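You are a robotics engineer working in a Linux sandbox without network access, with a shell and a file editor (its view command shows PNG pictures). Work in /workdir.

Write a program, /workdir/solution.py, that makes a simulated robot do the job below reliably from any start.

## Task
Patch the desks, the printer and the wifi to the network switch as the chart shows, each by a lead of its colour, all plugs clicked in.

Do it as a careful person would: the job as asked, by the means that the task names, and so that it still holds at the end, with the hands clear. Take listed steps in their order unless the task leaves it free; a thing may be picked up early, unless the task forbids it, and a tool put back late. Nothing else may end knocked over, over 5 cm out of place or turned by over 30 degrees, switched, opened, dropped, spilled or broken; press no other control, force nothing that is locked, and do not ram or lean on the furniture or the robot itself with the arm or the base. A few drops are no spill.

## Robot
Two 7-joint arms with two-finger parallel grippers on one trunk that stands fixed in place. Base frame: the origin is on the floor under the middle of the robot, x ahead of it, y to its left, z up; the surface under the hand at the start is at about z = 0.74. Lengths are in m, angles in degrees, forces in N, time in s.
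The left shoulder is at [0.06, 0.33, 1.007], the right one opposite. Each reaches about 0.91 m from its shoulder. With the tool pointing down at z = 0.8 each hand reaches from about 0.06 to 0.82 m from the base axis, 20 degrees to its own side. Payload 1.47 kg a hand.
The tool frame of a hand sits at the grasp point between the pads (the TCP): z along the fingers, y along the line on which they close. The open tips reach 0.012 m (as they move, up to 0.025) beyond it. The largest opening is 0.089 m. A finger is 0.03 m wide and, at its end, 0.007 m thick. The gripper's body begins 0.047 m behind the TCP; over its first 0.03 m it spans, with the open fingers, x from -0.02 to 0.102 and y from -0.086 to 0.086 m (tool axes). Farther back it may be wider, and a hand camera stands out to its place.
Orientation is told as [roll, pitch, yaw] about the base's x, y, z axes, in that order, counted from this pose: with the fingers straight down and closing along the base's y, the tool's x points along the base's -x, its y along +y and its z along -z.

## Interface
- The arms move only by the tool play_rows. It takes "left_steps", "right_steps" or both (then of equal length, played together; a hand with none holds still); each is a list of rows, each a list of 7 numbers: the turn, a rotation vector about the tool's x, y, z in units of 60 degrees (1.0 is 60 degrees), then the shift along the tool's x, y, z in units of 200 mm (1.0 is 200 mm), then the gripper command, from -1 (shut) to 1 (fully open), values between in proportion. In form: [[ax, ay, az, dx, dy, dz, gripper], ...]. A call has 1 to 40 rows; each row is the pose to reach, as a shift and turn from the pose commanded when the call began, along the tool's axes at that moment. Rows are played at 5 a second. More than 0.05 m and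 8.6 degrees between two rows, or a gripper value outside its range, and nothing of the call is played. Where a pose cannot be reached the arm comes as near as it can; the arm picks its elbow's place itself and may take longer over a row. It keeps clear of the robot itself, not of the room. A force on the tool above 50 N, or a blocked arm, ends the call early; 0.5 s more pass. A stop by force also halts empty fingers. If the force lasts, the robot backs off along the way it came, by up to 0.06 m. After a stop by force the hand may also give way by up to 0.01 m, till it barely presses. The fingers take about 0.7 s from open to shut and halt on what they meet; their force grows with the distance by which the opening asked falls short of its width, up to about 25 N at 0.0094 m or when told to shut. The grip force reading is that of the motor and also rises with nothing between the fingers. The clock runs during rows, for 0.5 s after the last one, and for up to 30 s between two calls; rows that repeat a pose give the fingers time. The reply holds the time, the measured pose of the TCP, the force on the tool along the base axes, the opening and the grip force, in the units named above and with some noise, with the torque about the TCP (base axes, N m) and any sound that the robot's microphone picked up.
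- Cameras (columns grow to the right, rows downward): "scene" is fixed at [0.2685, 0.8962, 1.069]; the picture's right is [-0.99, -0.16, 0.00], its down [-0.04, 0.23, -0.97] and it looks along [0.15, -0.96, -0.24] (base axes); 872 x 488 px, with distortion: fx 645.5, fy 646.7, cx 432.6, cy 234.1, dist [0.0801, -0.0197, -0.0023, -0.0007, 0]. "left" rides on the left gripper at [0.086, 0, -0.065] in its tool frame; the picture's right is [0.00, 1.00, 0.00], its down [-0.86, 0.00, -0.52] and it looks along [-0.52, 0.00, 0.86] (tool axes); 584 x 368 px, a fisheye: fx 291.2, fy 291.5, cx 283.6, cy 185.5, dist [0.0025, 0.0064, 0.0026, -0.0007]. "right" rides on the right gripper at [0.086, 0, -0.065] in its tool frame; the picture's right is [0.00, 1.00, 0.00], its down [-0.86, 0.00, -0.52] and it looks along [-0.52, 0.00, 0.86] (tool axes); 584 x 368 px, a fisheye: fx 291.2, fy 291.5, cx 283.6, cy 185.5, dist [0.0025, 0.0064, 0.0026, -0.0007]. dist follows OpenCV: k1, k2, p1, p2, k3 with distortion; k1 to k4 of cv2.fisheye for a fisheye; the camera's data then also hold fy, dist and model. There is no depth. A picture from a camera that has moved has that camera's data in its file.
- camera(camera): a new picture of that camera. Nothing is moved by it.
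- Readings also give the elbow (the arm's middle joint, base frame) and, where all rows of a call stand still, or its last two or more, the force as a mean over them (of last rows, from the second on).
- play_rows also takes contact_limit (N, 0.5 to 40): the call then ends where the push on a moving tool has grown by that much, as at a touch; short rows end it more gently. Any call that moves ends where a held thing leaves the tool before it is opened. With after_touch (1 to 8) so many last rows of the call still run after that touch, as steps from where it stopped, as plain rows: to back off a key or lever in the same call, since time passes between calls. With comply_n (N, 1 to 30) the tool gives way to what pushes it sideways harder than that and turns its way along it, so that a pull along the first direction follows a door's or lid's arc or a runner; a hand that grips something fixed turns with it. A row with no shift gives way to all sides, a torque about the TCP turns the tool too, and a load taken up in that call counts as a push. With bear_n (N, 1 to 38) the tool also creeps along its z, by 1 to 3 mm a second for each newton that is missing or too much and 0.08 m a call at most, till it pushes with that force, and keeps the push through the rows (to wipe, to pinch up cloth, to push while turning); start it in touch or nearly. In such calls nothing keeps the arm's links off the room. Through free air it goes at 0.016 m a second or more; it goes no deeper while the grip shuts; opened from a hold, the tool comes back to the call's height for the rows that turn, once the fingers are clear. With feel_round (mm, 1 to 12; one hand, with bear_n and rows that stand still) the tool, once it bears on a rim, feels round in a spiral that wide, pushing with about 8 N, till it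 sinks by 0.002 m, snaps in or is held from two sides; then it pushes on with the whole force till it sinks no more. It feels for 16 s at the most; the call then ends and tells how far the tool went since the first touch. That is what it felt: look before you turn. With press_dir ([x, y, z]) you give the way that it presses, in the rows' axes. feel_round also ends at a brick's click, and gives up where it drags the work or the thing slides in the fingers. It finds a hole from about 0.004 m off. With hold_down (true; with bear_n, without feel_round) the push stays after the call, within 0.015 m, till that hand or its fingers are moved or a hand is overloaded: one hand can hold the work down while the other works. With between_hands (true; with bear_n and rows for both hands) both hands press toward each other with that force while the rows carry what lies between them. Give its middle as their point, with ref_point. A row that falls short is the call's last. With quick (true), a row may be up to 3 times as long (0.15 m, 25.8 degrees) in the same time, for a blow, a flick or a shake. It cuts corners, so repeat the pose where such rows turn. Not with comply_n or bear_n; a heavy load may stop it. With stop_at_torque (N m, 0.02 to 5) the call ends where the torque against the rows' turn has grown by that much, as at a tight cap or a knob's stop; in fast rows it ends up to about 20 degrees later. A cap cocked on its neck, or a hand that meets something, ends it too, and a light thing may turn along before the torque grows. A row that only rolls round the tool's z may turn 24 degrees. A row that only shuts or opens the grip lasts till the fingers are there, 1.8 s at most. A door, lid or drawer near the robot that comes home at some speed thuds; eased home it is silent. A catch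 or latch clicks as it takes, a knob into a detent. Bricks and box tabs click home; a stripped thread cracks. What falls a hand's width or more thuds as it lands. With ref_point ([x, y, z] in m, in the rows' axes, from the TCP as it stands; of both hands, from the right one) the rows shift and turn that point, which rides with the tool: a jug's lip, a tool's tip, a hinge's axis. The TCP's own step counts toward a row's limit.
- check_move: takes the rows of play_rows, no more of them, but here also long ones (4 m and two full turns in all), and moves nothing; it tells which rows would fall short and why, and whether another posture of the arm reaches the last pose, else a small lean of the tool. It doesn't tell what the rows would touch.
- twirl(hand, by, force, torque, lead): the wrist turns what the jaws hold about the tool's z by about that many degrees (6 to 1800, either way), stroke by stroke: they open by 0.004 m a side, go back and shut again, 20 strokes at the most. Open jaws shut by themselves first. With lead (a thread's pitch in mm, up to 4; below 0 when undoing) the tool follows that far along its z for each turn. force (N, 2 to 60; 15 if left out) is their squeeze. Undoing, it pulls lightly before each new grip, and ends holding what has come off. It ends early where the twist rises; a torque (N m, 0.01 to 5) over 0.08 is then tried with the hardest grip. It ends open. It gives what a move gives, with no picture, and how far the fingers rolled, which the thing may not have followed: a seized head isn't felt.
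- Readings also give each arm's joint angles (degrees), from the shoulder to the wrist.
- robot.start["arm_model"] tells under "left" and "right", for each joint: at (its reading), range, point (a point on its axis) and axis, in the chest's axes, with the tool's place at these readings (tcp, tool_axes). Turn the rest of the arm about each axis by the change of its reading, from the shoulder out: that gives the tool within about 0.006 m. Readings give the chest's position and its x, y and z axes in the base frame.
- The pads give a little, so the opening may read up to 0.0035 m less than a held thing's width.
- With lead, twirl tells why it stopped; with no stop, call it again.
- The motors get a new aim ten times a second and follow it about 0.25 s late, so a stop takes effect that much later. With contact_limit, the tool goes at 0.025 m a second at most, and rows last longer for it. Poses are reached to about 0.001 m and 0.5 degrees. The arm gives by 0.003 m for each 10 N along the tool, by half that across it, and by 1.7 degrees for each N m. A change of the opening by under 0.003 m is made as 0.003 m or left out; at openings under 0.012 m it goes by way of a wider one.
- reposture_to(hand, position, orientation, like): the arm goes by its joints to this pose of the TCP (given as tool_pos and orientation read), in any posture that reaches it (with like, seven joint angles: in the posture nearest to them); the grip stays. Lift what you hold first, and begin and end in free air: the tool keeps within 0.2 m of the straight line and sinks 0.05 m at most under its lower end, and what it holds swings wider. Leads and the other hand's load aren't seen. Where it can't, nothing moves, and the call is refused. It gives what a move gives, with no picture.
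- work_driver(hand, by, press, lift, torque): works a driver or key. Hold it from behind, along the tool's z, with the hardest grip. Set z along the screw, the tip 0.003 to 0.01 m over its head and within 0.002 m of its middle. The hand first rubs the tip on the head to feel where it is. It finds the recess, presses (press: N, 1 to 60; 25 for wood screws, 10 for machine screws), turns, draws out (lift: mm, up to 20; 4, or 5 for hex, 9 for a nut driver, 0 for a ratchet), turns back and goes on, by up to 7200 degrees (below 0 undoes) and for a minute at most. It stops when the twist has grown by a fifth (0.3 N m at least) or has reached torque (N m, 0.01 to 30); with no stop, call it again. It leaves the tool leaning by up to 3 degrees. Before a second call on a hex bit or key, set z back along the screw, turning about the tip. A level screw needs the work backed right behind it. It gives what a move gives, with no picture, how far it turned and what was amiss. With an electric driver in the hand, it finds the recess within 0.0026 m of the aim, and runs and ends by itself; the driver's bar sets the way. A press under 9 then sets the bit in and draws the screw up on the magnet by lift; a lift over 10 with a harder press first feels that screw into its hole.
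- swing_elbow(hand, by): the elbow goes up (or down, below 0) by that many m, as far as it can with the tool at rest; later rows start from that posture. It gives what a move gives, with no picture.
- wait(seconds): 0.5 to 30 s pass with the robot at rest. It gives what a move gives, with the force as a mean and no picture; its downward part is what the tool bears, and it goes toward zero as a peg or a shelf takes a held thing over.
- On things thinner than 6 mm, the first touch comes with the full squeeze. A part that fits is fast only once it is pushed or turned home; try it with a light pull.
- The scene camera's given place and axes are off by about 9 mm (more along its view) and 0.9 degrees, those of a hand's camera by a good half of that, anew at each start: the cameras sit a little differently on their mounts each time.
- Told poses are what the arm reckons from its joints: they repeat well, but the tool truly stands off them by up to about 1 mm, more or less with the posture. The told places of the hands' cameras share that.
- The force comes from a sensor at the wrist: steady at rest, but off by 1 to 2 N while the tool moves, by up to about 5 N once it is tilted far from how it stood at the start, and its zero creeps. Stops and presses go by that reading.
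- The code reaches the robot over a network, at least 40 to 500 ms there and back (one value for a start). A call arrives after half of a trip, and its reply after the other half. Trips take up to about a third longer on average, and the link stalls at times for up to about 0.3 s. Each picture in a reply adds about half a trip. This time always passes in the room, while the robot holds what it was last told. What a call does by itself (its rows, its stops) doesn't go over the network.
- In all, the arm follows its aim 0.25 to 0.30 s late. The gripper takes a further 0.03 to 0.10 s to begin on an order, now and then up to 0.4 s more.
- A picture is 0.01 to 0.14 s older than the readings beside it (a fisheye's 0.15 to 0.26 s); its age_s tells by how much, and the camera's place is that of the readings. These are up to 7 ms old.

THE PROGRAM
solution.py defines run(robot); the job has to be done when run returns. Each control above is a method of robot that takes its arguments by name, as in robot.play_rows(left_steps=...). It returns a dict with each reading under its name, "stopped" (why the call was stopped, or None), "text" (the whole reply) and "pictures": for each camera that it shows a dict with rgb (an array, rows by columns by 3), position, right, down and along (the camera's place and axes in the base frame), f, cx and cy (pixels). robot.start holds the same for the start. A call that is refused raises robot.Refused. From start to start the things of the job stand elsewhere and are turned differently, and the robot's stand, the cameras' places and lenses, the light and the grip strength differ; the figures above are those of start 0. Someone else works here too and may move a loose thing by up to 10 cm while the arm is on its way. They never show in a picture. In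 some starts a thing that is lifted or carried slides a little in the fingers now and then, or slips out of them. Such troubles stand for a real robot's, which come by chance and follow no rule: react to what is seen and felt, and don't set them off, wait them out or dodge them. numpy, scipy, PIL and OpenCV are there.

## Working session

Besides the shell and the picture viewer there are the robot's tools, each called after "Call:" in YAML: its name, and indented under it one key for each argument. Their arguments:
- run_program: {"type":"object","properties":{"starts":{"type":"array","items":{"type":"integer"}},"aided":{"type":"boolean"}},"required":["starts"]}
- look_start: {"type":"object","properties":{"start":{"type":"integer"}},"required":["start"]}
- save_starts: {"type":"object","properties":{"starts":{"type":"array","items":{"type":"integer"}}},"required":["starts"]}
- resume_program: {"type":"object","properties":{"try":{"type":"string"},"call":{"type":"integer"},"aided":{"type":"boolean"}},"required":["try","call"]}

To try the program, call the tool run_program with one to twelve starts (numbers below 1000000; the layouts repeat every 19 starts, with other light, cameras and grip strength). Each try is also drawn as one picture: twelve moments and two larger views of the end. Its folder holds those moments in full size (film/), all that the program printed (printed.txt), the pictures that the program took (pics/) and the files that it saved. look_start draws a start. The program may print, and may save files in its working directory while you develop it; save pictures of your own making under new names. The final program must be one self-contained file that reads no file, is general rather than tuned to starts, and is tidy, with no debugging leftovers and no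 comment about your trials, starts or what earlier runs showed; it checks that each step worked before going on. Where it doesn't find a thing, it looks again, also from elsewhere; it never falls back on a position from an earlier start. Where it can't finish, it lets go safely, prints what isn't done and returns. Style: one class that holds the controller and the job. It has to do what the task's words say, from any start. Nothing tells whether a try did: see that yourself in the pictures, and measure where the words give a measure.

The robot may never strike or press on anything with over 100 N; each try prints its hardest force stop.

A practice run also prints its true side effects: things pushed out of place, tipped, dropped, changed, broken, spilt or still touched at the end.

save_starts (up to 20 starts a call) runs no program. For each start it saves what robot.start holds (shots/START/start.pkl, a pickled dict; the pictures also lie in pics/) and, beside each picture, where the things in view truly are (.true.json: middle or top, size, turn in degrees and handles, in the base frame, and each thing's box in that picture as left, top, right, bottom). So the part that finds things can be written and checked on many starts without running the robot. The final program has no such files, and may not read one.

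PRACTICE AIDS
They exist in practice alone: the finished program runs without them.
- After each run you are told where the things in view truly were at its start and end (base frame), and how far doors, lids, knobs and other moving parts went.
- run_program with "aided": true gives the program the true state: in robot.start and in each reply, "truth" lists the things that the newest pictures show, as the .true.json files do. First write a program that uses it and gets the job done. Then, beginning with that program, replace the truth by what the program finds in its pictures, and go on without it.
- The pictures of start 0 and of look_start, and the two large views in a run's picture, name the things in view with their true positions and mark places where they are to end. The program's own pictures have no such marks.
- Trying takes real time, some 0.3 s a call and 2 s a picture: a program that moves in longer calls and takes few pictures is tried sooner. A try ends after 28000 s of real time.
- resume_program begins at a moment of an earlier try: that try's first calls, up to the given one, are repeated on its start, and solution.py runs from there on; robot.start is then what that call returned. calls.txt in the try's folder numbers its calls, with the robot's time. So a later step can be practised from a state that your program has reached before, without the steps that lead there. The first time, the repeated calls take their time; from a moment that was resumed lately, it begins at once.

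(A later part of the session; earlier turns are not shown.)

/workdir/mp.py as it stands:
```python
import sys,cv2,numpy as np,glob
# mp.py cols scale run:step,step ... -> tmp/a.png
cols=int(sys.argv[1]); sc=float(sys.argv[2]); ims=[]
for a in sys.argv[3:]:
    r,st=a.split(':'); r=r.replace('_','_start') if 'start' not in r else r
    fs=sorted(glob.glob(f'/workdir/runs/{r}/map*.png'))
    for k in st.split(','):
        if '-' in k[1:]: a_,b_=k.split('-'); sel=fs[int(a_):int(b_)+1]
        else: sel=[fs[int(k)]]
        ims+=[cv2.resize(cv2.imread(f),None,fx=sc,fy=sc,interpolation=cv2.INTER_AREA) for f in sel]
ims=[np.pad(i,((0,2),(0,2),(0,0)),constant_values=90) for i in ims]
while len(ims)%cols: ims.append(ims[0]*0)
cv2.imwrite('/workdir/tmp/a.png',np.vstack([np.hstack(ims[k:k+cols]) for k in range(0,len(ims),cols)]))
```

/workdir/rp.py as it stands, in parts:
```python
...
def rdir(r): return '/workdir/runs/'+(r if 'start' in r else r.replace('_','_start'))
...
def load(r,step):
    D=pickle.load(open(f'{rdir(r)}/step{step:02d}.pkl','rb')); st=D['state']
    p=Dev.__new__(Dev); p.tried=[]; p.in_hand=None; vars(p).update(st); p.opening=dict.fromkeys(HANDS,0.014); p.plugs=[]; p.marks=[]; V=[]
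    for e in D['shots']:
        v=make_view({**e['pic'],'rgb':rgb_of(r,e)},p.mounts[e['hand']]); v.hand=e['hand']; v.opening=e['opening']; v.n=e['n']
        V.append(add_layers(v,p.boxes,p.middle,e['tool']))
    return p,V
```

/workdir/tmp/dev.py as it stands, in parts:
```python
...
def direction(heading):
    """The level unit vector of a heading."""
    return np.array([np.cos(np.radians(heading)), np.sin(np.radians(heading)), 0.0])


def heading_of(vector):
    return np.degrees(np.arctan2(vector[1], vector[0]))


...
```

View /workdir/tmp/a.png

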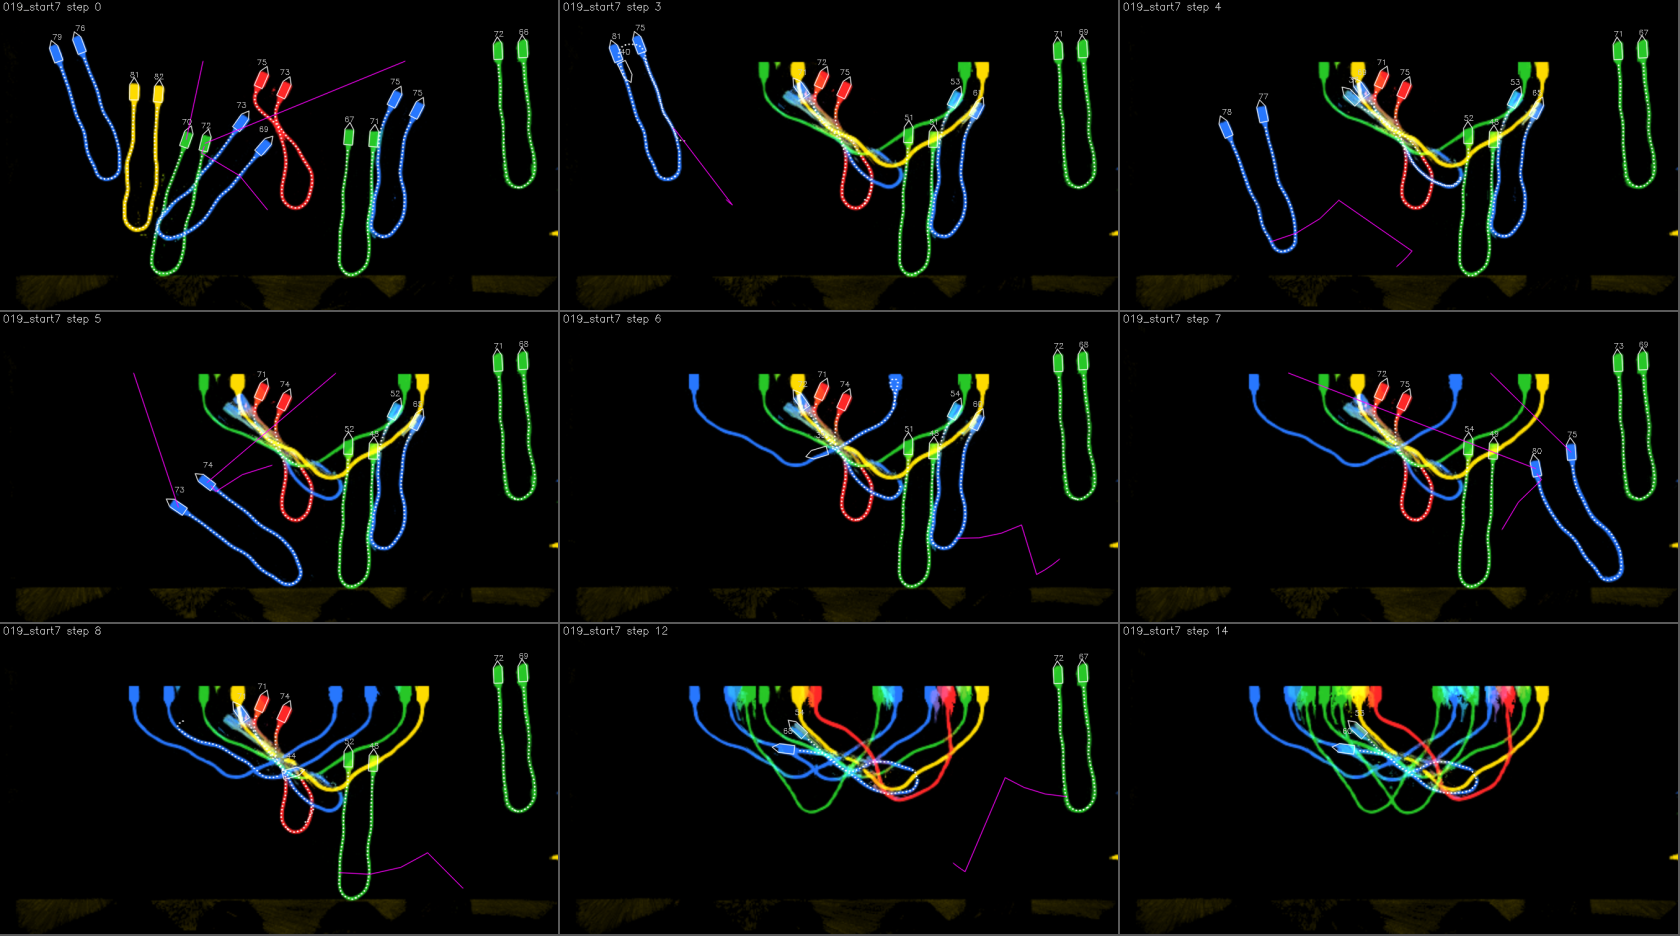

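```bash
cd /workdir; python3 mp.py 3 0.62 019_1:17,18,19,20,21,25 019_2:12,13,14,15,18,19
```

```text
(no output)
```

View /workdir/tmp/a.png

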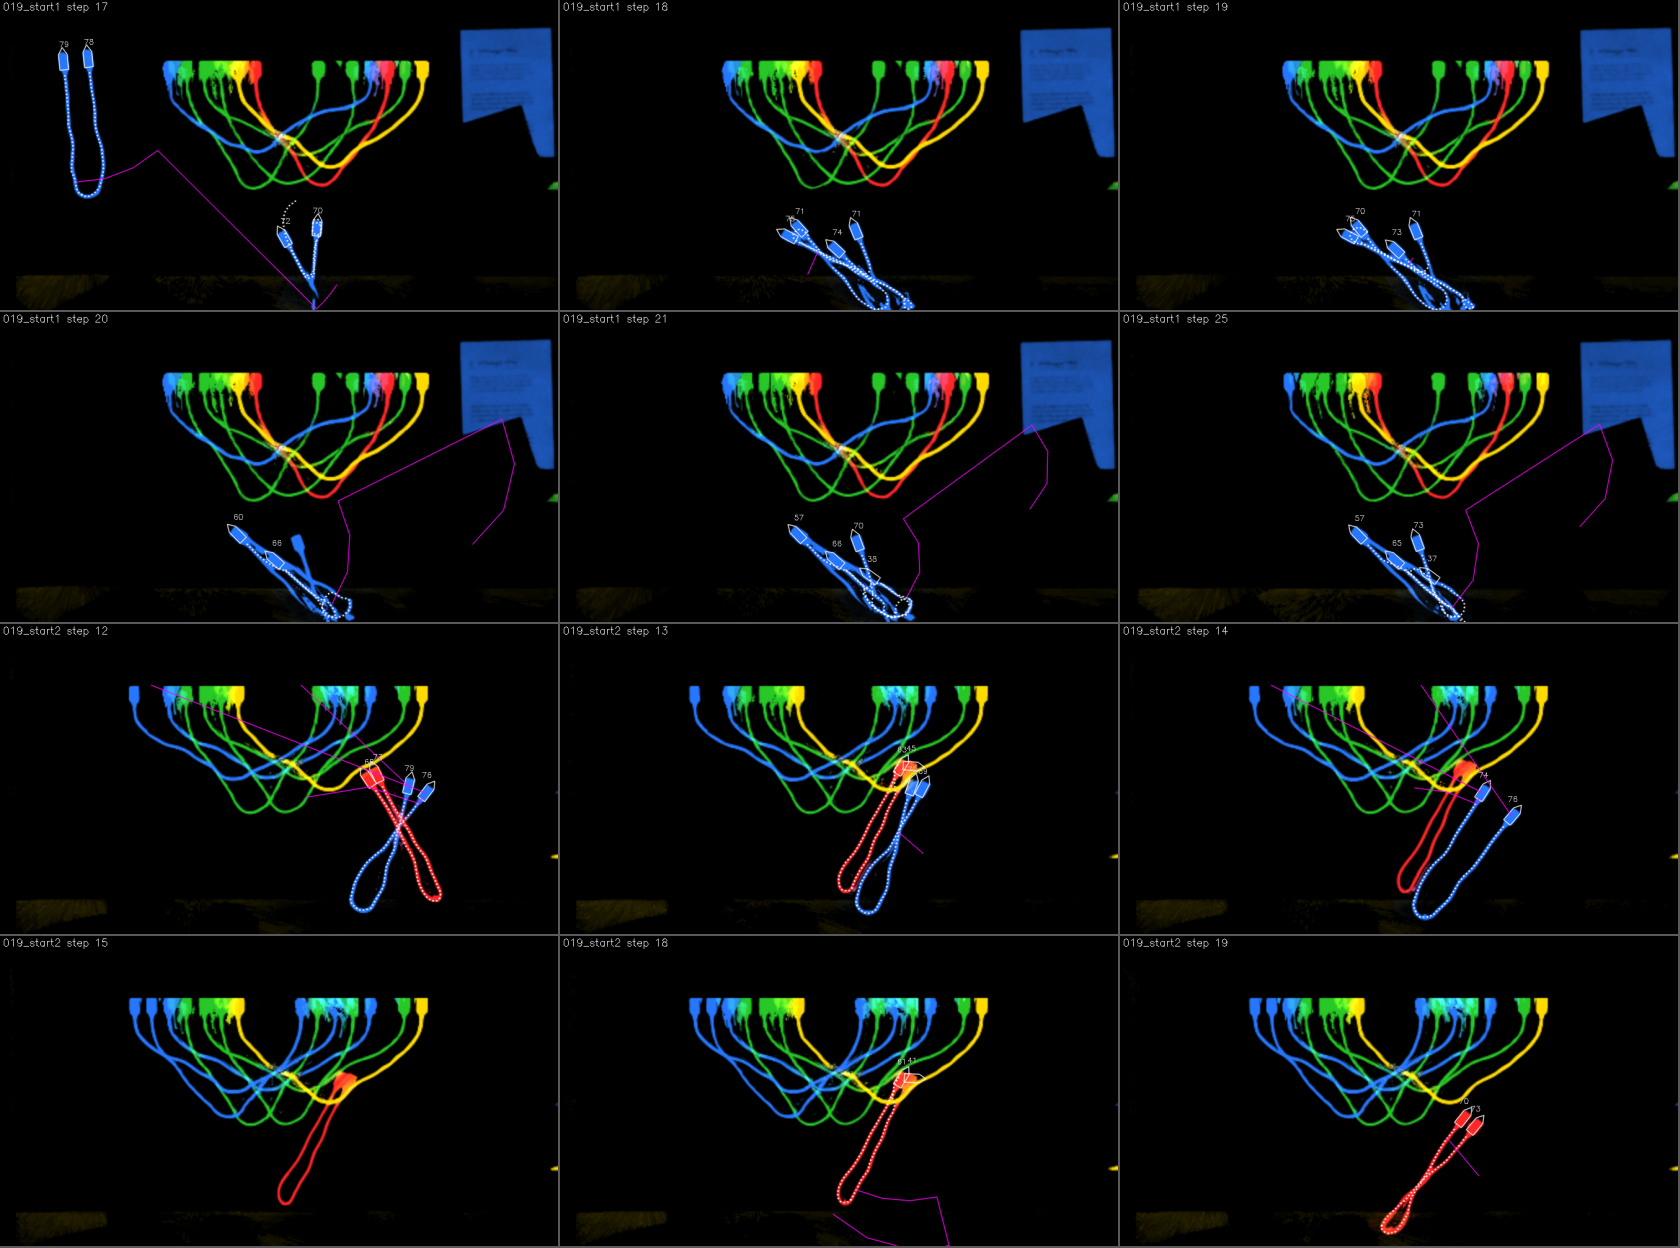

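```bash
cd /workdir; python3 mp.py 3 0.62 019_1:4,5 019_4:14,15,16,17 019_9:13,14,15 019_4:3,4,5
```

```text
(no output)
```

View /workdir/tmp/a.png

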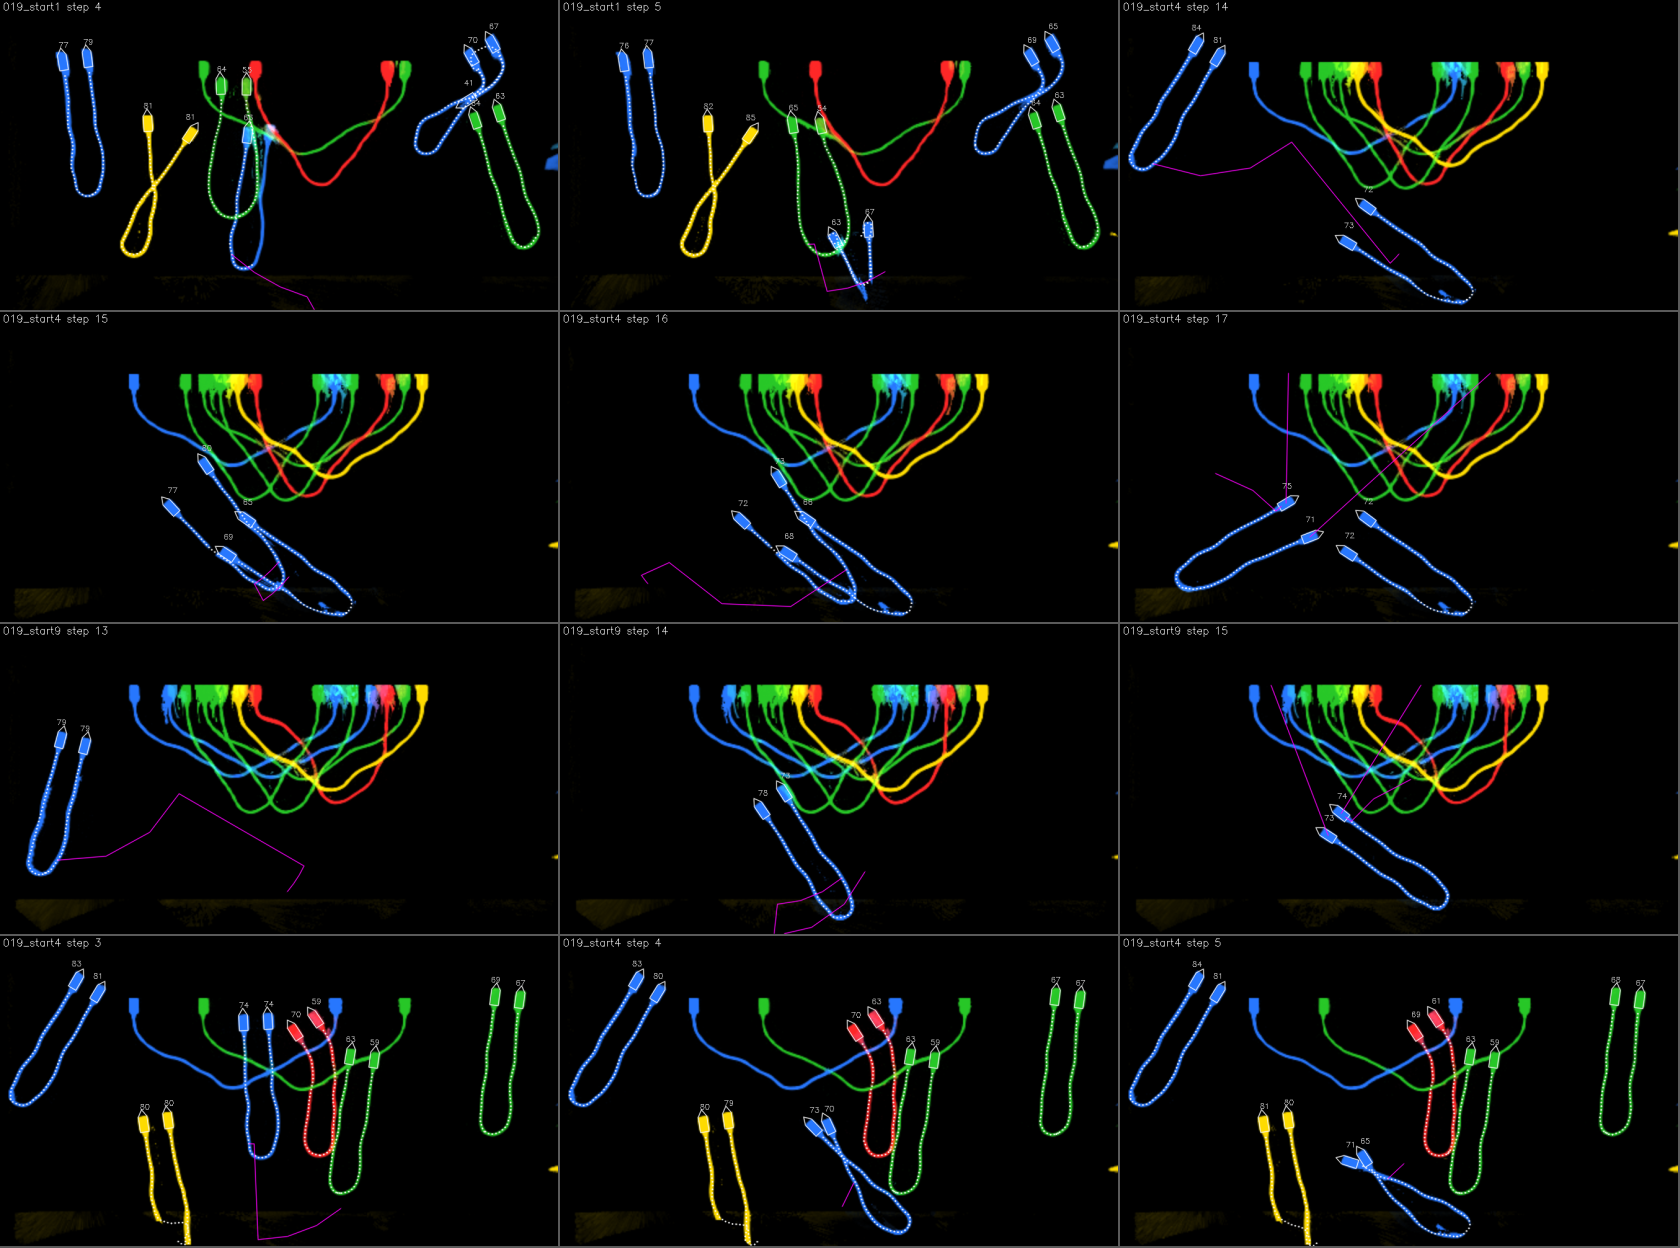

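```bash
cd /workdir; cat > t22.py <<'EOF'
exec(open('/workdir/rp.py').read())
import re
# cache benches+leads for all steps of a run batch -> tmp/cache_RUN.pkl (no views)
for r in sys.argv[1:]:
    T=open(rdir(r)+'/out.txt').read(); S=T.split('== step ')[1:]
    for k,s in enumerate(S[:-1]):
        m=re.search(r'DRAG draw (\w+) \{hold=\{hand=(\w+) pose=\[([^\]]*)\].*index=(\d+).*route=\((.*)\) cost',s)
        if not m: continue
        route=np.array([[float(x) for x in q.split()] for q in re.findall(r'\[([^\]]*)\]',m[5])])
        def leads(s):
            o=[]
            for l in s.split('\n'):
                if l.startswith('  lead '):
                    P=[[float(x) for x in q.split()] for q in re.findall(r':\[([^\]]*)\]',l)]
                    o.append((l.split()[1],re.search(r'pickup=(\S+)',l)[1],np.array(P),re.findall(r'/d(\d+)',l)))
            return o
        L0=[l for l in leads(s) if l[0]==m[1]]; L1=[l for l in leads(S[k+1]) if l[0]==m[1]]
        if not L1: continue
        moved=lambda l,M:min(np.abs(l[2][:,:2].mean(0)-q[2][:,:2].mean(0)).sum() for q in M)
        a=max(L0,key=lambda l:moved(l,L1)); b=max(L1,key=lambda l:moved(l,L0))
        start=a[2][:,:2].mean(0); stage=start+route[4,:2]-route[3,:2]
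        want=heading_of(stage-route[-1,:2]); got=b[2][:,:2].mean(0); gh=heading_of(got-route[-1,:2])
        d=got-stage; u=direction(want)[:2]
        print(r,k,m[1][0],m[2][0],'k',m[4],'d',a[3],'turns %4.0f %4.0f len %.2f'%(route[3,5]-route[0,5],route[-1,5]-route[4,5],np.linalg.norm(stage-start)),'stage',stage.round(2),'h %.0f'%want,'| along %3.0f across %3.0f'%(d@u*1000,np.cross(u,d)*1000),'heads',b[2][:,5].round(),'gap %.0f'%(np.linalg.norm(b[2][0,:2]-b[2][-1,:2])*1000),'pickup',b[1])
EOF
python3 t22.py 019_2 019_4 019_6 019_7 019_9 019_1 2>&1 | grep -v Deprec | grep -v np.cross
```

```text
019_2 1 b r k 43 d ['12'] turns  -16  -17 len 0.11 stage [0.45 0.12] h -33 | along  -2 across  13 heads [-22. -24.] gap 35 pickup 0.59
019_2 7 r l k 43 d ['18'] turns   60  -23 len 0.12 stage [ 0.43 -0.08] h 40 | along  -2 across -28 heads [34. 25.] gap 16 pickup None
019_2 9 b l k 19 d ['7'] turns   73   -3 len 0.15 stage [0.36 0.22] h 73 | along  -2 across  -8 heads [60. 61.] gap 24 pickup None
019_2 18 r l k 41 d ['10'] turns   39  -59 len 0.08 stage [ 0.39 -0.08] h -45 | along  -6 across  17 heads [-40. -39.] gap 23 pickup None
019_4 1 b r k 43 d ['9'] turns   -1  -12 len 0.09 stage [ 0.51 -0.16] h -21 | along  -2 across  14 heads [ -9. -11.] gap 34 pickup 0.64
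019_4 3 b l k 29 d ['7'] turns    2   43 len 0.15 stage [0.45 0.08] h 42 | along -13 across   8 heads [25. 44.] gap 24 pickup None
019_4 7 g l k 27 d ['11'] turns   26   14 len 0.05 stage [ 0.5 -0.1] h 24 | along  -1 across  10 heads [33. 32.] gap 35 pickup 0.37
019_4 9 r l k 41 d ['12'] turns   32  -12 len 0.16 stage [ 0.48 -0.1 ] h 33 | along  -2 across  -7 heads [51. 50.] gap 37 pickup 0.76
019_4 12 g r k 27 d ['9'] turns  -36   14 len 0.20 stage [ 0.5  -0.18] h -36 | along  -1 across  12 heads [-27. -24.] gap 23 pickup 1.81
019_4 14 b l k 41 d ['2'] turns   69    6 len 0.25 stage [0.47 0.2 ] h 49 | along  -7 across  -1 heads [43. 34.] gap 88 pickup None
019_4 15 b l k 29 d ['6'] turns  -16   17 len 0.03 stage [0.44 0.18] h 51 | along  -0 across  -7 heads [46. 32.] gap 90 pickup None
019_4 16 b l k 27 d ['6'] turns -106    6 len 0.05 stage [0.42 0.22] h -50 | along  -1 across -15 heads [-59. -69.] gap 66 pickup 0.71
019_4 18 b r k 29 d ['12'] turns   46  -41 len 0.20 stage [ 0.42 -0.08] h 68 | along  -2 across -26 heads [51. 53.] gap 39 pickup 0.75
019_6 1 b l k 27 d ['4'] turns    0   32 len 0.07 stage [0.47 0.08] h 37 | along  -9 across   4 heads [18. 40.] gap 38 pickup -0.38
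019_6 7 r r k 27 d ['12'] turns  -47   -6 len 0.19 stage [0.47 0.14] h -35 | along  -4 across -22 heads [-51. -49.] gap 22 pickup None
019_6 11 r r k 15 d ['22'] turns -102   47 len 0.13 stage [0.42 0.14] h -18 | along  21 across -74 heads [ -43. -122.] gap 236 pickup None
019_6 12 r l k 43 d ['4'] turns    0   33 len 0.06 stage [0.42 0.12] h -67 | along  19 across  -2 heads [-40. -79.] gap 154 pickup 0.6
019_6 14 g r k 27 d ['10'] turns  -23  -31 len 0.16 stage [ 0.44 -0.1 ] h -56 | along  -8 across  24 heads [-21.  -9.] gap 21 pickup None
019_6 17 g r k 29 d ['9'] turns  -13  -23 len 0.07 stage [ 0.47 -0.2 ] h -51 | along  -6 across  16 heads [-35. -44.] gap 70 pickup None
019_6 18 g r k 29 d ['13'] turns    4  -19 len 0.07 stage [ 0.42 -0.14] h -63 | along  -2 across   8 heads [-49. -57.] gap 72 pickup 0.96
019_6 20 b r k 23 d ['10'] turns   12    3 len 0.15 stage [ 0.51 -0.16] h -20 | along  -3 across  -5 heads [31. 27.] gap 35 pickup 0.65
019_6 22 b l k 37 d ['6'] turns   85    0 len 0.07 stage [ 0.47 -0.12] h 45 | along   3 across   9 heads [121. 108.] gap 23 pickup None
019_6 24 b r k 43 d ['7'] turns   -4  -26 len 0.06 stage [ 0.42 -0.14] h 61 | along   1 across  10 heads [104. 112.] gap 48 pickup None
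019_7 1 y l k 45 d ['2'] turns   48  -16 len 0.14 stage [0.45 0.21] h 20 | along  -4 across  12 heads [33. 31.] gap 48 pickup 0.44
019_7 3 b l k 39 d ['4'] turns    3   -7 len 0.15 stage [0.5  0.35] h 29 | along -45 across -183 heads [45. 36.] gap 19 pickup None
019_7 4 b l k 29 d ['21'] turns   38  -10 len 0.14 stage [0.46 0.05] h -15 | along -110 across 166 heads [56. 52.] gap 61 pickup 0.32
019_7 6 b r k 29 d ['44'] turns   31   13 len 0.08 stage [0.43 0.12] h 71 | along -246 across -115 heads [12.  4.] gap 63 pickup 0.33
019_7 8 g l k 27 d ['9'] turns   47    0 len 0.08 stage [ 0.42 -0.09] h 36 | along  -3 across  11 heads [45. 47.] gap 27 pickup 1.13
019_7 10 r l k 35 d ['25'] turns   37  -10 len 0.24 stage [ 0.42 -0.09] h 44 | along  -7 across -19 heads [  7. -18.] gap 120 pickup 0.2
019_7 12 g r k 29 d ['7'] turns  -30   -7 len 0.16 stage [ 0.46 -0.21] h -39 | along  -8 across  17 heads [-25. -28.] gap 55 pickup 0.25
019_9 1 b r k 29 d ['4'] turns   14    6 len 0.08 stage [ 0.51 -0.11] h 18 | along  -4 across -24 heads [10.  1.] gap 55 pickup 0.35
019_9 3 r l k 31 d ['15'] turns   34  -32 len 0.23 stage [ 0.5  -0.07] h 32 | along  -6 across -15 heads [ -4. -16.] gap 63 pickup 0.3
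019_9 5 b l k 29 d ['4'] turns   35   15 len 0.09 stage [0.45 0.11] h 40 | along -10 across  -4 heads [18. 42.] gap 38 pickup -0.32
019_9 7 g l k 45 d ['6'] turns   11   44 len 0.12 stage [0.44 0.23] h 55 | along  -3 across -11 heads [46. 41.] gap 50 pickup 0.32
019_9 9 y l k 43 d ['2'] turns   59    2 len 0.18 stage [0.44 0.23] h 50 | along  -1 across -18 heads [39. 38.] gap 31 pickup 0.56
019_9 11 g r k 51 d ['3'] turns  -56  -10 len 0.11 stage [ 0.48 -0.19] h -55 | along  -2 across  12 heads [-43. -43.] gap 25 pickup 1.74
019_9 13 b l k 43 d ['2'] turns   72  -15 len 0.23 stage [0.44 0.23] h 50 | along  -5 across -33 heads [34. 33.] gap 46 pickup None
019_9 14 b r k 47 d ['3'] turns  -40   66 len 0.05 stage [0.41 0.21] h 68 | along  -2 across -17 heads [57. 52.] gap 41 pickup 0.45
019_1 1 r l k 27 d ['6'] turns   28   23 len 0.11 stage [0.45 0.06] h 53 | along  -4 across -19 heads [43. 37.] gap 43 pickup 0.42
019_1 4 b l k 29 d ['122'] turns   27    1 len 0.08 stage [ 0.48 -0.02] h -15 | along -149 across 113 heads [28.  4.] gap 56 pickup None
019_1 5 g l k 29 d ['13'] turns    3   30 len 0.08 stage [0.47 0.18] h 34 | along  -7 across  19 heads [59. 42.] gap 96 pickup 0.21
019_1 8 y l k 43 d ['3'] turns   65   -2 len 0.15 stage [0.44 0.22] h 41 | along   6 across  19 heads [35. 41.] gap 21 pickup None
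019_1 13 b l k 41 d ['9'] turns   12    3 len 0.13 stage [ 0.54 -0.14] h -9 | along  -3 across   3 heads [46. 43.] gap 48 pickup None
019_1 14 b l k 41 d ['7'] turns   -9   -9 len 0.05 stage [ 0.5  -0.12] h -26 | along  -2 across   8 heads [33. 29.] gap 51 pickup 0.42
019_1 17 b l k 29 d ['3'] turns   42   15 len 0.36 stage [0.39 0.22] h 57 | along -11 across  18 heads [61. 42.] gap 21 pickup None
019_1 20 b r k 45 d ['16'] turns   67  -86 len 0.30 stage [ 0.5  -0.08] h 33 | along -23 across 240 heads [20. 54.] gap 59 pickup None
019_1 21 b r k 29 d ['20'] turns   88  -96 len 0.26 stage [ 0.5 -0.1] h 41 | along  21 across 256 heads [20. 53.] gap 58 pickup None
```

```bash
cd /workdir; mkdir -p old/src_019; cp src/*.py old/src_019/; cat eb.py; cat fk.py; python3 eb.py 019 | tail -30; grep -h "out of reach\|could not" runs/019_start{2,4,6,7,9}/out.txt | cut -c1-330 | head -20
```

```text
import re,glob,sys
for f in sorted(glob.glob(f'runs/{sys.argv[1]}*/out.txt')):
    o=[]
    for s in open(f).read().split('== step ')[1:]:
        e={h:min([float(x) for x in re.findall(rf' {h} n=.* ez=(\S+)',s)] or [2]) for h in 'lr'}
        if min(e.values())<1.2: o.append(f"{s.split()[0]}:"+''.join(f'{h}{v:.2f}' for h,v in e.items() if v<1.2))
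    print(f.split('/')[1],' '.join(o))
import pickle,numpy as np,re,glob,sys
from scipy.spatial.transform import Rotation as Ro
M=pickle.load(open('/workdir/shots/1/start.pkl','rb'))['arm_model']
def fk(h,J):
    m=M[h]; P=np.array(m['point']+[m['tcp']]); Ax=np.array(m['axis'])
    for i in range(7):
        R=Ro.from_rotvec(Ax[i]/np.linalg.norm(Ax[i])*np.radians(J[i]-m['at'][i])); P[i+1:]=R.apply(P[i+1:]-P[i])+P[i]
        if i<6: Ax[i+1:]=R.apply(Ax[i+1:])
    return P+[0,0,1.007],Ax
def clear(J,mid):
    P,Ax=fk('right',J); e=P[3]; w=P[4]; k=w-Ax[4]*((w-e)@Ax[4])
    pts=np.vstack([np.linspace(P[0],P[2],6),np.linspace(e,k,3),np.linspace(k,w,12),np.linspace(w,P[6],4)])
    lo=np.array([mid[0]-0.29,mid[1]-0.68,0]); hi=np.array([mid[0]-0.03,mid[1]-0.465,0.975])
    return np.linalg.norm(np.maximum(np.maximum(lo-pts,pts-hi),0),axis=1).min()
if __name__=='__main__':
  for f in sorted(glob.glob(f'/workdir/runs/{sys.argv[1]}*/out.txt')):
    mid=pickle.load(open(f.replace('out.txt','step00.pkl'),'rb'))['state']['middle']; o=[]
    for s in open(f).read().split('== step ')[1:]:
        R=[(clear(eval(m[2]),mid),m[1],m[3]) for m in re.finditer(r'#(\d+) t=\S+ r n=.* J=(\[.*?\]) ez=(\S+)',s)]
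        if R and min(R)[0]<float(sys.argv[2]): o.append(f"{s.split()[0]}#{min(R)[1]}:{min(R)[0]*1000:.0f}(ez{min(R)[2]})")
    print(f.split('/')[3],mid[:2].round(2),' '.join(o))
019_start1 0:l1.16r1.10 1:r1.08 2:l1.13r1.09 3:l1.17r1.03 4:l1.18r1.09 5:l1.12r1.09 6:l1.14r1.11 7:l1.18r1.09 8:l1.17r1.10 9:l1.07r1.09 10:l1.16r1.11 11:l1.07r1.10 12:l1.13r1.09 13:l1.15r1.10 14:l1.11r1.09 15:l1.11r1.07 16:l1.17r1.07 17:l1.13r1.10 18:l1.08r1.09 19:l1.17r1.09 20:l1.17r1.10 21:l1.17r1.10 22:l1.17r1.10 23:l1.17r1.06 24:l1.19r1.17 25:l1.17r1.10 26:l1.17r1.09
019_start2 0:l1.15r1.16 1:l1.18r1.19 2:l1.17 3:l1.17 4:l1.17 5:l1.15r1.19 6:l1.07 7:l1.16 8:l1.10r1.10 9:l1.17 10:l1.06 11:l1.17r1.17 12:l1.11 13:l1.17 14:l1.15r1.19 15:l1.18 16:l1.17 18:l1.17 19:l1.10 20:l1.17 21:l1.17
019_start4 0:r1.11 1:r1.19 2:l1.17r1.18 8:r1.07 9:l1.19r1.15 10:r1.19 11:r1.12 12:r1.19 13:l1.16 17:r1.16 18:r1.19 19:r1.08 20:r1.11 21:r1.10
019_start6 0:r1.15 1:r1.19 3:r1.17 6:l1.17 7:r1.18 8:r1.14 9:r1.15 11:r1.17 13:r1.19 14:r1.19 16:r1.18 19:l1.18r1.17 21:l1.12r1.16 22:l1.17 23:l1.17
019_start7 0:l1.17r1.12 1:l1.17 2:l1.08r1.16 3:l1.16 4:l1.17 5:l1.11r1.16 6:l1.17 7:l1.11 8:l1.17 9:l1.17r1.18 10:l1.16 11:l1.11 12:l1.16 13:l1.10r1.18 14:l1.17 16:l1.17 17:l1.19 18:l1.16 19:l1.16 20:l1.16
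019_start9 0:l1.12r1.17 1:l1.18r1.17 2:l1.12r1.15 3:l1.12r1.17 4:l1.13r1.17 5:l1.18r1.17 6:l1.17r1.13 7:l1.18r1.17 8:l1.08r1.09 9:l1.18r1.08 10:l1.07r1.14 11:l1.18r1.17 12:l1.09r1.15 13:l1.18r1.17 14:l1.09r1.16 15:l1.14r1.08 16:l1.18r1.07
      #1115 t=2084.1 r n=17 cl=None p=[0.6307, 0.0138, 0.9452] o=[-0.8, 7.3, -0.1] F=[0.0, 0.2, 0.5] w=0.0136 J=[24, 63, 25, 24, -19, 101, -145] ez=1.10 right hand out of reach, approached as far as the arm can: row 3 (row 3: the arm is stretched; short by 0.018 m and 0.0 degrees)
      #571 t=902.0 r n=17 cl=None p=[0.6316, 0.0354, 0.8903] o=[-0.2, 8.3, 0.0] F=[-0.5, -0.9, 0.2] w=0.0137 J=[27, 66, 17, 27, -11, 95, -145] ez=1.08 right hand out of reach, approached as far as the arm can: row 2 (row 2: the arm is stretched; short by 0.037 m and 0.0 degrees)
      #985 t=1569.8 r n=18 cl=None p=[0.6278, 0.0625, 0.8956] o=[-0.7, 4.7, 0.5] F=[-0.1, -0.9, -0.5] w=0.0137 J=[28, 68, 27, 24, -23, 95, -141] ez=1.07 right hand out of reach, approached as far as the arm can: row 2 (row 2: the arm is stretched; short by 0.032 m and 0.0 degrees)
```

```bash
cd /workdir; grep -A5 -B2 "#571 t=902.0 l" runs/019_start9/out.txt | cut -c1-260;  grep -A4 -B1 "#1115 t=2084.1 l" runs/019_start4/out.txt | cut -c1-260; python3 - <<'EOF'
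import re,glob
import numpy as np
# left low-elbow events: which call kinds
for f in ['runs/019_start9/out.txt']:
    L=open(f).read().split('\n')
    for i,l in enumerate(L):
        m=re.search(r'ez=(\S+)',l)
        if m and float(m[1])<1.14: print(re.sub(r' F=\[.*?\]| w=\S+| cl=None','',l)[:150])
EOF
```

```text
  < advance True
== step 9 call 570 t=900.6 real=1708 cpu=70 seated=10
      #571 t=902.0 l n=17 cl=None p=[0.6266, 0.2478, 0.9271] o=[0.5, -0.1, 0.2] F=[-0.9, -0.6, 0.3] w=0.0137 J=[-15, 24, 28, 95, -13, 64, -163] ez=1.26
      #571 t=902.0 r n=17 cl=None p=[0.6316, 0.0354, 0.8903] o=[-0.2, 8.3, 0.0] F=[-0.5, -0.9, 0.2] w=0.0137 J=[27, 66, 17, 27, -11, 95, -145] ez=1.08 right hand out of reach, approached as far as the arm can: row 2 (row 2: the arm is stretched; short by 0.037
      #572 t=904.1 reposture left J=[-14, -33, -2, 131, -1, 81, -136] p=[0.3598, 0.42, 1.0599] None
      #573 t=906.5 l n=9 cl=None p=[0.6445, 0.4702, 0.9472] o=[0.1, 13.0, 16.5] F=[-0.2, -0.5, 0.2] w=0.0137 J=[-18, 41, 7, 60, -4, 92, -175] ez=1.19
      #573 t=906.5 r n=9 cl=None p=[0.6469, -0.2503, 0.9467] o=[-0.1, 13.1, -0.2] F=[-0.4, -0.9, -0.6] w=0.0137 J=[1, 39, 10, 65, -4, 90, -170] ez=1.20
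      #576 t=909.6 l n=6 cl=None p=[0.5395, 0.3615, 0.9743] o=[0.0, -5.9, 7.4] F=[-0.7, -0.5, 0.3] w=0.0137 J=[-88, 42, 101, 117, -46, 73, -143] ez=1.23
== step 21 call 1114 t=2082.7 real=3606 cpu=133 seated=16
      #1115 t=2084.1 l n=17 cl=None p=[0.3588, 0.4195, 1.0602] o=[0.0, -0.2, 60.3] F=[-0.3, 0.1, -1.6] w=0.0136 J=[-6, -33, -8, 131, -5, 82, -131] ez=1.28
      #1115 t=2084.1 r n=17 cl=None p=[0.6307, 0.0138, 0.9452] o=[-0.8, 7.3, -0.1] F=[0.0, 0.2, 0.5] w=0.0136 J=[24, 63, 25, 24, -19, 101, -145] ez=1.10 right hand out of reach, approached as far as the arm can: row 3 (row 3: the arm is stretched; short by 0.0
      #1116 t=2087.2 reposture right J=[-14, -32, -2, 131, -1, 81, -136] p=[0.3597, -0.4201, 1.0599] None
      #1117 t=2090.1 l n=10 cl=None p=[0.647, 0.4136, 0.9477] o=[0.0, 12.8, 11.5] F=[-0.3, 0.2, -0.8] w=0.0136 J=[-12, 38, 6, 65, -2, 90, -175] ez=1.21
      #1117 t=2090.1 r n=10 cl=None p=[0.6482, -0.3027, 0.9467] o=[-0.1, 12.9, -2.1] F=[0.0, 0.6, 0.8] w=0.0136 J=[-1, 37, 5, 66, -2, 89, -174] ez=1.21
      #42 t=51.7 l n=17 cl=3 p=[0.5764, 0.0019, 0.7662] o=[-0.2, 0.3, -4.2] J=[-10, 63, 61, 88, -58, 65, -121] ez=1.12
      #43 t=52.7 l n=1 p=[0.576, 0.0019, 0.766] o=[-0.2, 0.4, -4.2] J=[-10, 63, 61, 88, -58, 65, -121] ez=1.12
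      #146 t=221.5 l n=17 cl=3 p=[0.5049, -0.1082, 0.7653] o=[-0.2, -0.3, 10.4] J=[7, 60, 54, 85, -52, 62, -97] ez=1.13
      #147 t=222.5 l n=1 p=[0.5051, -0.1079, 0.7655] o=[-0.2, -0.3, 10.1] J=[7, 60, 54, 85, -52, 62, -98] ez=1.13
      #170 t=272.4 l n=2 cl=4 p=[0.6045, 0.3332, 0.8199] o=[0.1, -0.6, -0.3] J=[-61, 63, 79, 106, -66, 73, -142] ez=1.13
      #171 t=274.1 l n=6 cl=3 p=[0.6041, 0.3325, 0.7992] o=[0.1, -0.6, 0.2] J=[-60, 65, 78, 106, -69, 72, -140] ez=1.12
      #172 t=275.3 l n=3 p=[0.6091, 0.3334, 0.7998] o=[-0.3, -1.0, -0.3] J=[-60, 65, 78, 105, -68, 72, -141] ez=1.12
      #173 t=276.5 l n=3 p=[0.6185, 0.3329, 0.7995] o=[0.2, -0.3, 0.2] J=[-57, 65, 76, 102, -68, 73, -141] ez=1.12
      #174 t=277.5 l n=1 p=[0.621, 0.3328, 0.7991] o=[0.4, -1.0, 0.2] J=[-57, 65, 76, 102, -68, 72, -141] ez=1.12
      #175 t=278.3 l n=1 p=[0.6217, 0.3326, 0.799] o=[0.3, -0.6, 0.2] J=[-57, 65, 76, 101, -68, 73, -142] ez=1.12
      #176 t=279.1 l n=1 p=[0.6229, 0.3329, 0.7992] o=[0.2, -0.7, 0.0] J=[-57, 65, 76, 101, -68, 72, -142] ez=1.12
      #177 t=279.8 l n=1 p=[0.6256, 0.3329, 0.7992] o=[0.3, -0.8, 0.0] J=[-56, 65, 76, 101, -68, 72, -142] ez=1.12
      #178 t=280.6 l n=1 p=[0.6273, 0.333, 0.7992] o=[0.4, -0.7, 0.0] J=[-56, 66, 76, 100, -68, 73, -142] ez=1.12 heard: snap
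      #179 t=281.4 l n=1 p=[0.6273, 0.333, 0.7993] o=[0.4, -0.6, 0.0] J=[-56, 65, 76, 100, -68, 73, -142] ez=1.12
      #180 t=282.4 l n=1 p=[0.6273, 0.333, 0.7993] o=[0.4, -0.6, 0.0] J=[-56, 65, 76, 100, -68, 73, -142] ez=1.12
      #222 t=355.8 l n=12 cl=4 p=[0.4194, -0.232, 0.8016] o=[-0.1, 0.3, 32.7] J=[29, 61, 49, 69, -45, 69, -69] ez=1.12
      #262 t=421.9 l n=6 p=[0.5728, -0.1337, 0.9063] o=[-0.1, -0.2, -3.2] J=[-120, -58, 138, 48, 35, 83, -154] ez=1.13
      #420 t=671.2 r n=2 p=[0.6298, -0.0478, 0.8037] o=[-0.3, 7.5, 0.3] J=[-130, -57, 138, 69, 38, 75, -173] ez=1.13
      #476 t=767.0 l n=7 p=[0.3585, 0.4206, 1.0596] o=[-0.2, 0.1, 60.2] J=[-95, 82, 138, 124, -52, 122, -75] ez=1.08
      #535 t=863.6 r n=3 p=[0.619, 0.0353, 0.8048] o=[0.1, 5.7, 0.0] J=[20, 57, 22, 60, -16, 71, -141] ez=1.13
      #536 t=864.4 r n=1 p=[0.6197, 0.0356, 0.8048] o=[0.0, 5.6, 0.2] J=[20, 57, 22, 60, -16, 71, -141] ez=1.13
      #537 t=865.1 r n=1 p=[0.6204, 0.0358, 0.8046] o=[0.0, 5.2, 0.0] J=[20, 57, 22, 60, -16, 70, -140] ez=1.13
      #538 t=865.9 r n=1 p=[0.6218, 0.0358, 0.8044] o=[-0.1, 4.9, 0.2] J=[20, 57, 22, 60, -16, 70, -141] ez=1.13
      #539 t=866.7 r n=1 p=[0.6219, 0.0359, 0.8044] o=[-0.3, 5.1, 0.3] J=[21, 57, 22, 59, -16, 71, -141] ez=1.12
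      #540 t=867.5 r n=1 p=[0.623, 0.0358, 0.8044] o=[-0.2, 7.2, 0.2] J=[21, 60, 22, 54, -16, 75, -142] ez=1.11
      #541 t=868.3 r n=1 p=[0.6226, 0.0359, 0.8018] o=[-0.2, 2.7, 0.0] J=[20, 55, 21, 64, -18, 66, -139] ez=1.13
      #542 t=869.2 r n=2 p=[0.6266, 0.0356, 0.8034] o=[-0.3, 9.5, 0.4] J=[22, 65, 22, 45, -15, 81, -144] ez=1.09
      #544 t=871.8 r n=3 p=[0.6311, 0.0359, 0.8035] o=[-0.1, 8.5, -0.1] J=[23, 64, 20, 45, -14, 80, -144] ez=1.09 heard: snap stopped in row 3 (right 
      #545 t=872.6 r n=1 p=[0.6312, 0.0359, 0.8035] o=[-0.2, 8.5, 0.0] J=[23, 65, 20, 45, -14, 80, -144] ez=1.09
      #546 t=874.0 r n=1 p=[0.6312, 0.0359, 0.8037] o=[-0.2, 8.4, 0.0] J=[23, 64, 20, 46, -14, 79, -144] ez=1.09
      #547 t=876.6 r n=3 cl=4 p=[0.6326, 0.0364, 0.8536] o=[-0.2, 8.5, 0.0] J=[24, 64, 20, 37, -13, 88, -144] ez=1.09
      #571 t=902.0 r n=17 p=[0.6316, 0.0354, 0.8903] o=[-0.2, 8.3, 0.0] J=[27, 66, 17, 27, -11, 95, -145] ez=1.08 right hand out of reach, approached 
      #608 t=970.6 l n=20 p=[0.3504, 0.3534, 1.0472] o=[0.2, 0.4, 91.1] J=[-94, 77, 137, 130, -46, 113, -38] ez=1.11
      #609 t=972.2 l n=5 p=[0.3598, 0.4196, 1.0592] o=[0.1, 0.2, 60.0] J=[-91, 85, 138, 124, -53, 125, -73] ez=1.07
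      #738 t=1178.0 l n=18 p=[0.4944, -0.1662, 0.8439] o=[0.1, 0.0, -43.3] J=[14, 63, 64, 69, -55, 78, -150] ez=1.12
      #740 t=1179.0 l n=1 p=[0.4943, -0.1681, 0.8288] o=[0.1, 0.0, -43.4] J=[15, 64, 63, 69, -56, 77, -150] ez=1.11
      #741 t=1182.5 l n=15 cl=3 p=[0.4953, -0.1668, 0.7691] o=[0.0, 0.0, -43.4] J=[15, 68, 59, 71, -58, 71, -149] ez=1.09
      #742 t=1183.5 l n=1 p=[0.4958, -0.1659, 0.7694] o=[-0.1, 0.0, -43.1] J=[15, 68, 59, 71, -58, 71, -149] ez=1.09
      #743 t=1186.2 l n=3 cl=4 p=[0.4868, -0.1575, 0.8193] o=[-0.1, 0.0, -43.2] J=[11, 64, 64, 75, -56, 74, -148] ez=1.12
      #744 t=1189.5 l n=4 cl=4 p=[0.5235, -0.1011, 0.8202] o=[-0.1, -0.1, -32.9] J=[3, 60, 63, 80, -54, 72, -143] ez=1.13
      #745 t=1192.9 l n=4 cl=4 p=[0.5407, -0.0358, 0.821] o=[-19.8, 0.1, -23.4] J=[-21, 65, 72, 95, -48, 59, -145] ez=1.12
      #851 t=1366.4 l n=20 p=[0.3559, 0.3834, 1.0514] o=[0.0, 0.2, 75.7] J=[-99, 76, 136, 129, -47, 113, -59] ez=1.12
      #852 t=1367.6 l n=3 p=[0.3608, 0.4203, 1.059] o=[-0.1, 0.2, 59.7] J=[-97, 80, 136, 125, -51, 119, -78] ez=1.09
      #936 t=1514.9 r n=3 p=[0.6161, 0.0638, 0.8005] o=[-0.2, -0.7, 0.0] J=[19, 57, 29, 64, -27, 65, -132] ez=1.13
      #937 t=1515.7 r n=1 p=[0.6161, 0.0639, 0.8004] o=[-0.3, -1.0, -0.2] J=[19, 57, 29, 65, -28, 64, -132] ez=1.13
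      #940 t=1519.6 r n=4 p=[0.6169, 0.0634, 0.8017] o=[-0.1, -0.4, 0.4] J=[19, 57, 29, 64, -27, 65, -133] ez=1.13
      #941 t=1520.5 r n=1 p=[0.6174, 0.0635, 0.8015] o=[-0.2, -0.7, 0.3] J=[19, 57, 29, 64, -27, 65, -132] ez=1.13
      #942 t=1521.3 r n=1 p=[0.6174, 0.0636, 0.8014] o=[-0.2, -0.9, 0.2] J=[19, 57, 29, 64, -28, 65, -132] ez=1.13
      #943 t=1522.1 r n=1 p=[0.6173, 0.0638, 0.8014] o=[-0.6, -1.1, 0.1] J=[19, 57, 29, 64, -28, 65, -132] ez=1.13
      #946 t=1526.4 r n=4 p=[0.6159, 0.0636, 0.8025] o=[-0.3, -0.5, 0.1] J=[19, 57, 29, 64, -27, 65, -132] ez=1.13
      #947 t=1527.2 r n=1 p=[0.6168, 0.0637, 0.8024] o=[-0.4, -0.5, 0.2] J=[19, 57, 29, 64, -27, 65, -132] ez=1.13
      #948 t=1528.0 r n=1 p=[0.619, 0.0636, 0.8016] o=[-0.1, -1.0, 0.3] J=[19, 57, 29, 64, -27, 65, -133] ez=1.13
      #949 t=1528.8 r n=1 p=[0.6198, 0.0638, 0.8021] o=[-0.2, -0.7, 0.2] J=[19, 57, 29, 63, -27, 65, -133] ez=1.13
      #950 t=1529.5 r n=1 p=[0.6198, 0.0638, 0.8019] o=[-0.4, -0.9, 0.3] J=[19, 57, 29, 63, -28, 65, -133] ez=1.13
      #951 t=1530.5 r n=2 p=[0.6209, 0.0638, 0.8029] o=[-0.4, 1.1, 0.2] J=[20, 60, 29, 59, -26, 69, -134] ez=1.12
      #952 t=1531.3 r n=1 p=[0.6206, 0.0639, 0.8013] o=[-0.9, -3.2, 0.3] J=[19, 56, 28, 66, -29, 62, -131] ez=1.13
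      #953 t=1532.3 r n=2 p=[0.6241, 0.0639, 0.8029] o=[-0.7, 3.2, 0.5] J=[21, 63, 29, 52, -25, 74, -136] ez=1.10
      #955 t=1534.7 r n=3 p=[0.6292, 0.0634, 0.8033] o=[-0.5, 4.6, 0.6] J=[22, 66, 29, 45, -24, 78, -138] ez=1.08 heard: snap
      #956 t=1535.5 r n=1 p=[0.6292, 0.0635, 0.8031] o=[-0.6, 4.4, 0.5] J=[22, 66, 29, 46, -25, 77, -138] ez=1.09
      #957 t=1536.4 r n=1 p=[0.6293, 0.0636, 0.8031] o=[-0.8, 4.8, 0.5] J=[23, 67, 29, 44, -24, 78, -138] ez=1.08
      #958 t=1539.2 r n=3 cl=4 p=[0.6285, 0.0636, 0.8544] o=[-0.9, 4.9, 0.5] J=[24, 65, 29, 38, -24, 86, -139] ez=1.09
      #985 t=1569.8 r n=18 p=[0.6278, 0.0625, 0.8956] o=[-0.7, 4.7, 0.5] J=[28, 68, 27, 24, -23, 95, -141] ez=1.07 right hand out of reach, approached
```

```bash
cd /workdir; python3 fk.py 019 0.13 | cut -c1-700; python3 - <<'EOF'
import pickle,numpy as np
C=pickle.load(open('/workdir/data/cal2.pkl','rb'))
for s,(b,m) in C.items():
    p=b['switch'][:2]+[-0.023,0.098]; q=b['panel'][:2]+[-0.023,-0.098]; q2=b['panel'][:2]+[-0.023,0.098]
    print(s,b['switch'].round(3),b['panel'][:2].round(3),'R %.3f L %.3f'%(np.hypot(*(p-[0.06,-0.33])),np.hypot(*(q-[0.06,0.33]))))
EOF
```

```text
019_start1 [0.65 0.15] 3#214:117(ez1.03) 11#597:115(ez1.24) 12#649:79(ez1.25) 15#801:87(ez1.14) 16#891:97(ez1.07)
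019_start2 [0.6  0.05] 
019_start4 [0.65 0.05] 8#432:129(ez1.07) 12#640:123(ez1.28)
019_start6 [0.65 0.05] 2#160:88(ez1.21) 3#211:61(ez1.17) 4#262:87(ez1.20) 5#315:130(ez1.24) 24#1277:113(ez1.30) 25#1314:92(ez1.29)
019_start7 [0.6 0.1] 6#377:108(ez1.30) 9#508:83(ez1.29) 11#626:111(ez1.30) 12#712:67(ez1.28) 13#759:121(ez1.30)
019_start9 [0.65 0.1 ] 4#255:110(ez1.30) 11#704:71(ez1.29)
0 [ 0.548 -0.085  0.78  -0.024] [0.548 0.185] R 0.578 L 0.525
1 [0.649 0.015 0.78  0.058] [0.648 0.286] R 0.719 L 0.583
2 [ 0.598 -0.084  0.78   0.019] [0.598 0.186] R 0.620 L 0.569
3 [ 0.648 -0.084  0.78   0.007] [0.648 0.186] R 0.661 L 0.614
4 [ 0.649 -0.085  0.78   0.02 ] [0.649 0.185] R 0.662 L 0.615
5 [ 0.648 -0.035  0.78   0.047] [0.647 0.234] R 0.688 L 0.597
6 [ 0.649 -0.085  0.78  -0.034] [0.649 0.185] R 0.662 L 0.616
7 [ 0.599 -0.035  0.78  -0.039] [0.599 0.235] R 0.649 L 0.551
8 [ 0.549 -0.034  0.78   0.027] [0.549 0.235] R 0.610 L 0.504
9 [ 0.648 -0.035  0.78  -0.024] [0.649 0.236] R 0.688 L 0.598
10 [ 0.648 -0.085  0.78   0.102] [0.648 0.186] R 0.661 L 0.614
11 [ 0.549 -0.085  0.78  -0.045] [0.548 0.185] R 0.579 L 0.525
12 [ 0.548 -0.084  0.78   0.006] [0.548 0.186] R 0.578 L 0.524
13 [ 0.648 -0.083  0.78   0.139] [0.648 0.187] R 0.662 L 0.614
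14 [ 0.549 -0.084  0.78   0.006] [0.549 0.186] R 0.579 L 0.525
15 [ 0.548 -0.035  0.78  -0.071] [0.548 0.235] R 0.609 L 0.503
16 [ 0.549 -0.085  0.78   0.018] [0.548 0.185] R 0.579 L 0.525
17 [ 0.699 -0.035  0.78   0.084] [0.699 0.235] R 0.731 L 0.645
18 [ 0.598 -0.035  0.78   0.031] [0.598 0.234] R 0.648 L 0.550
```

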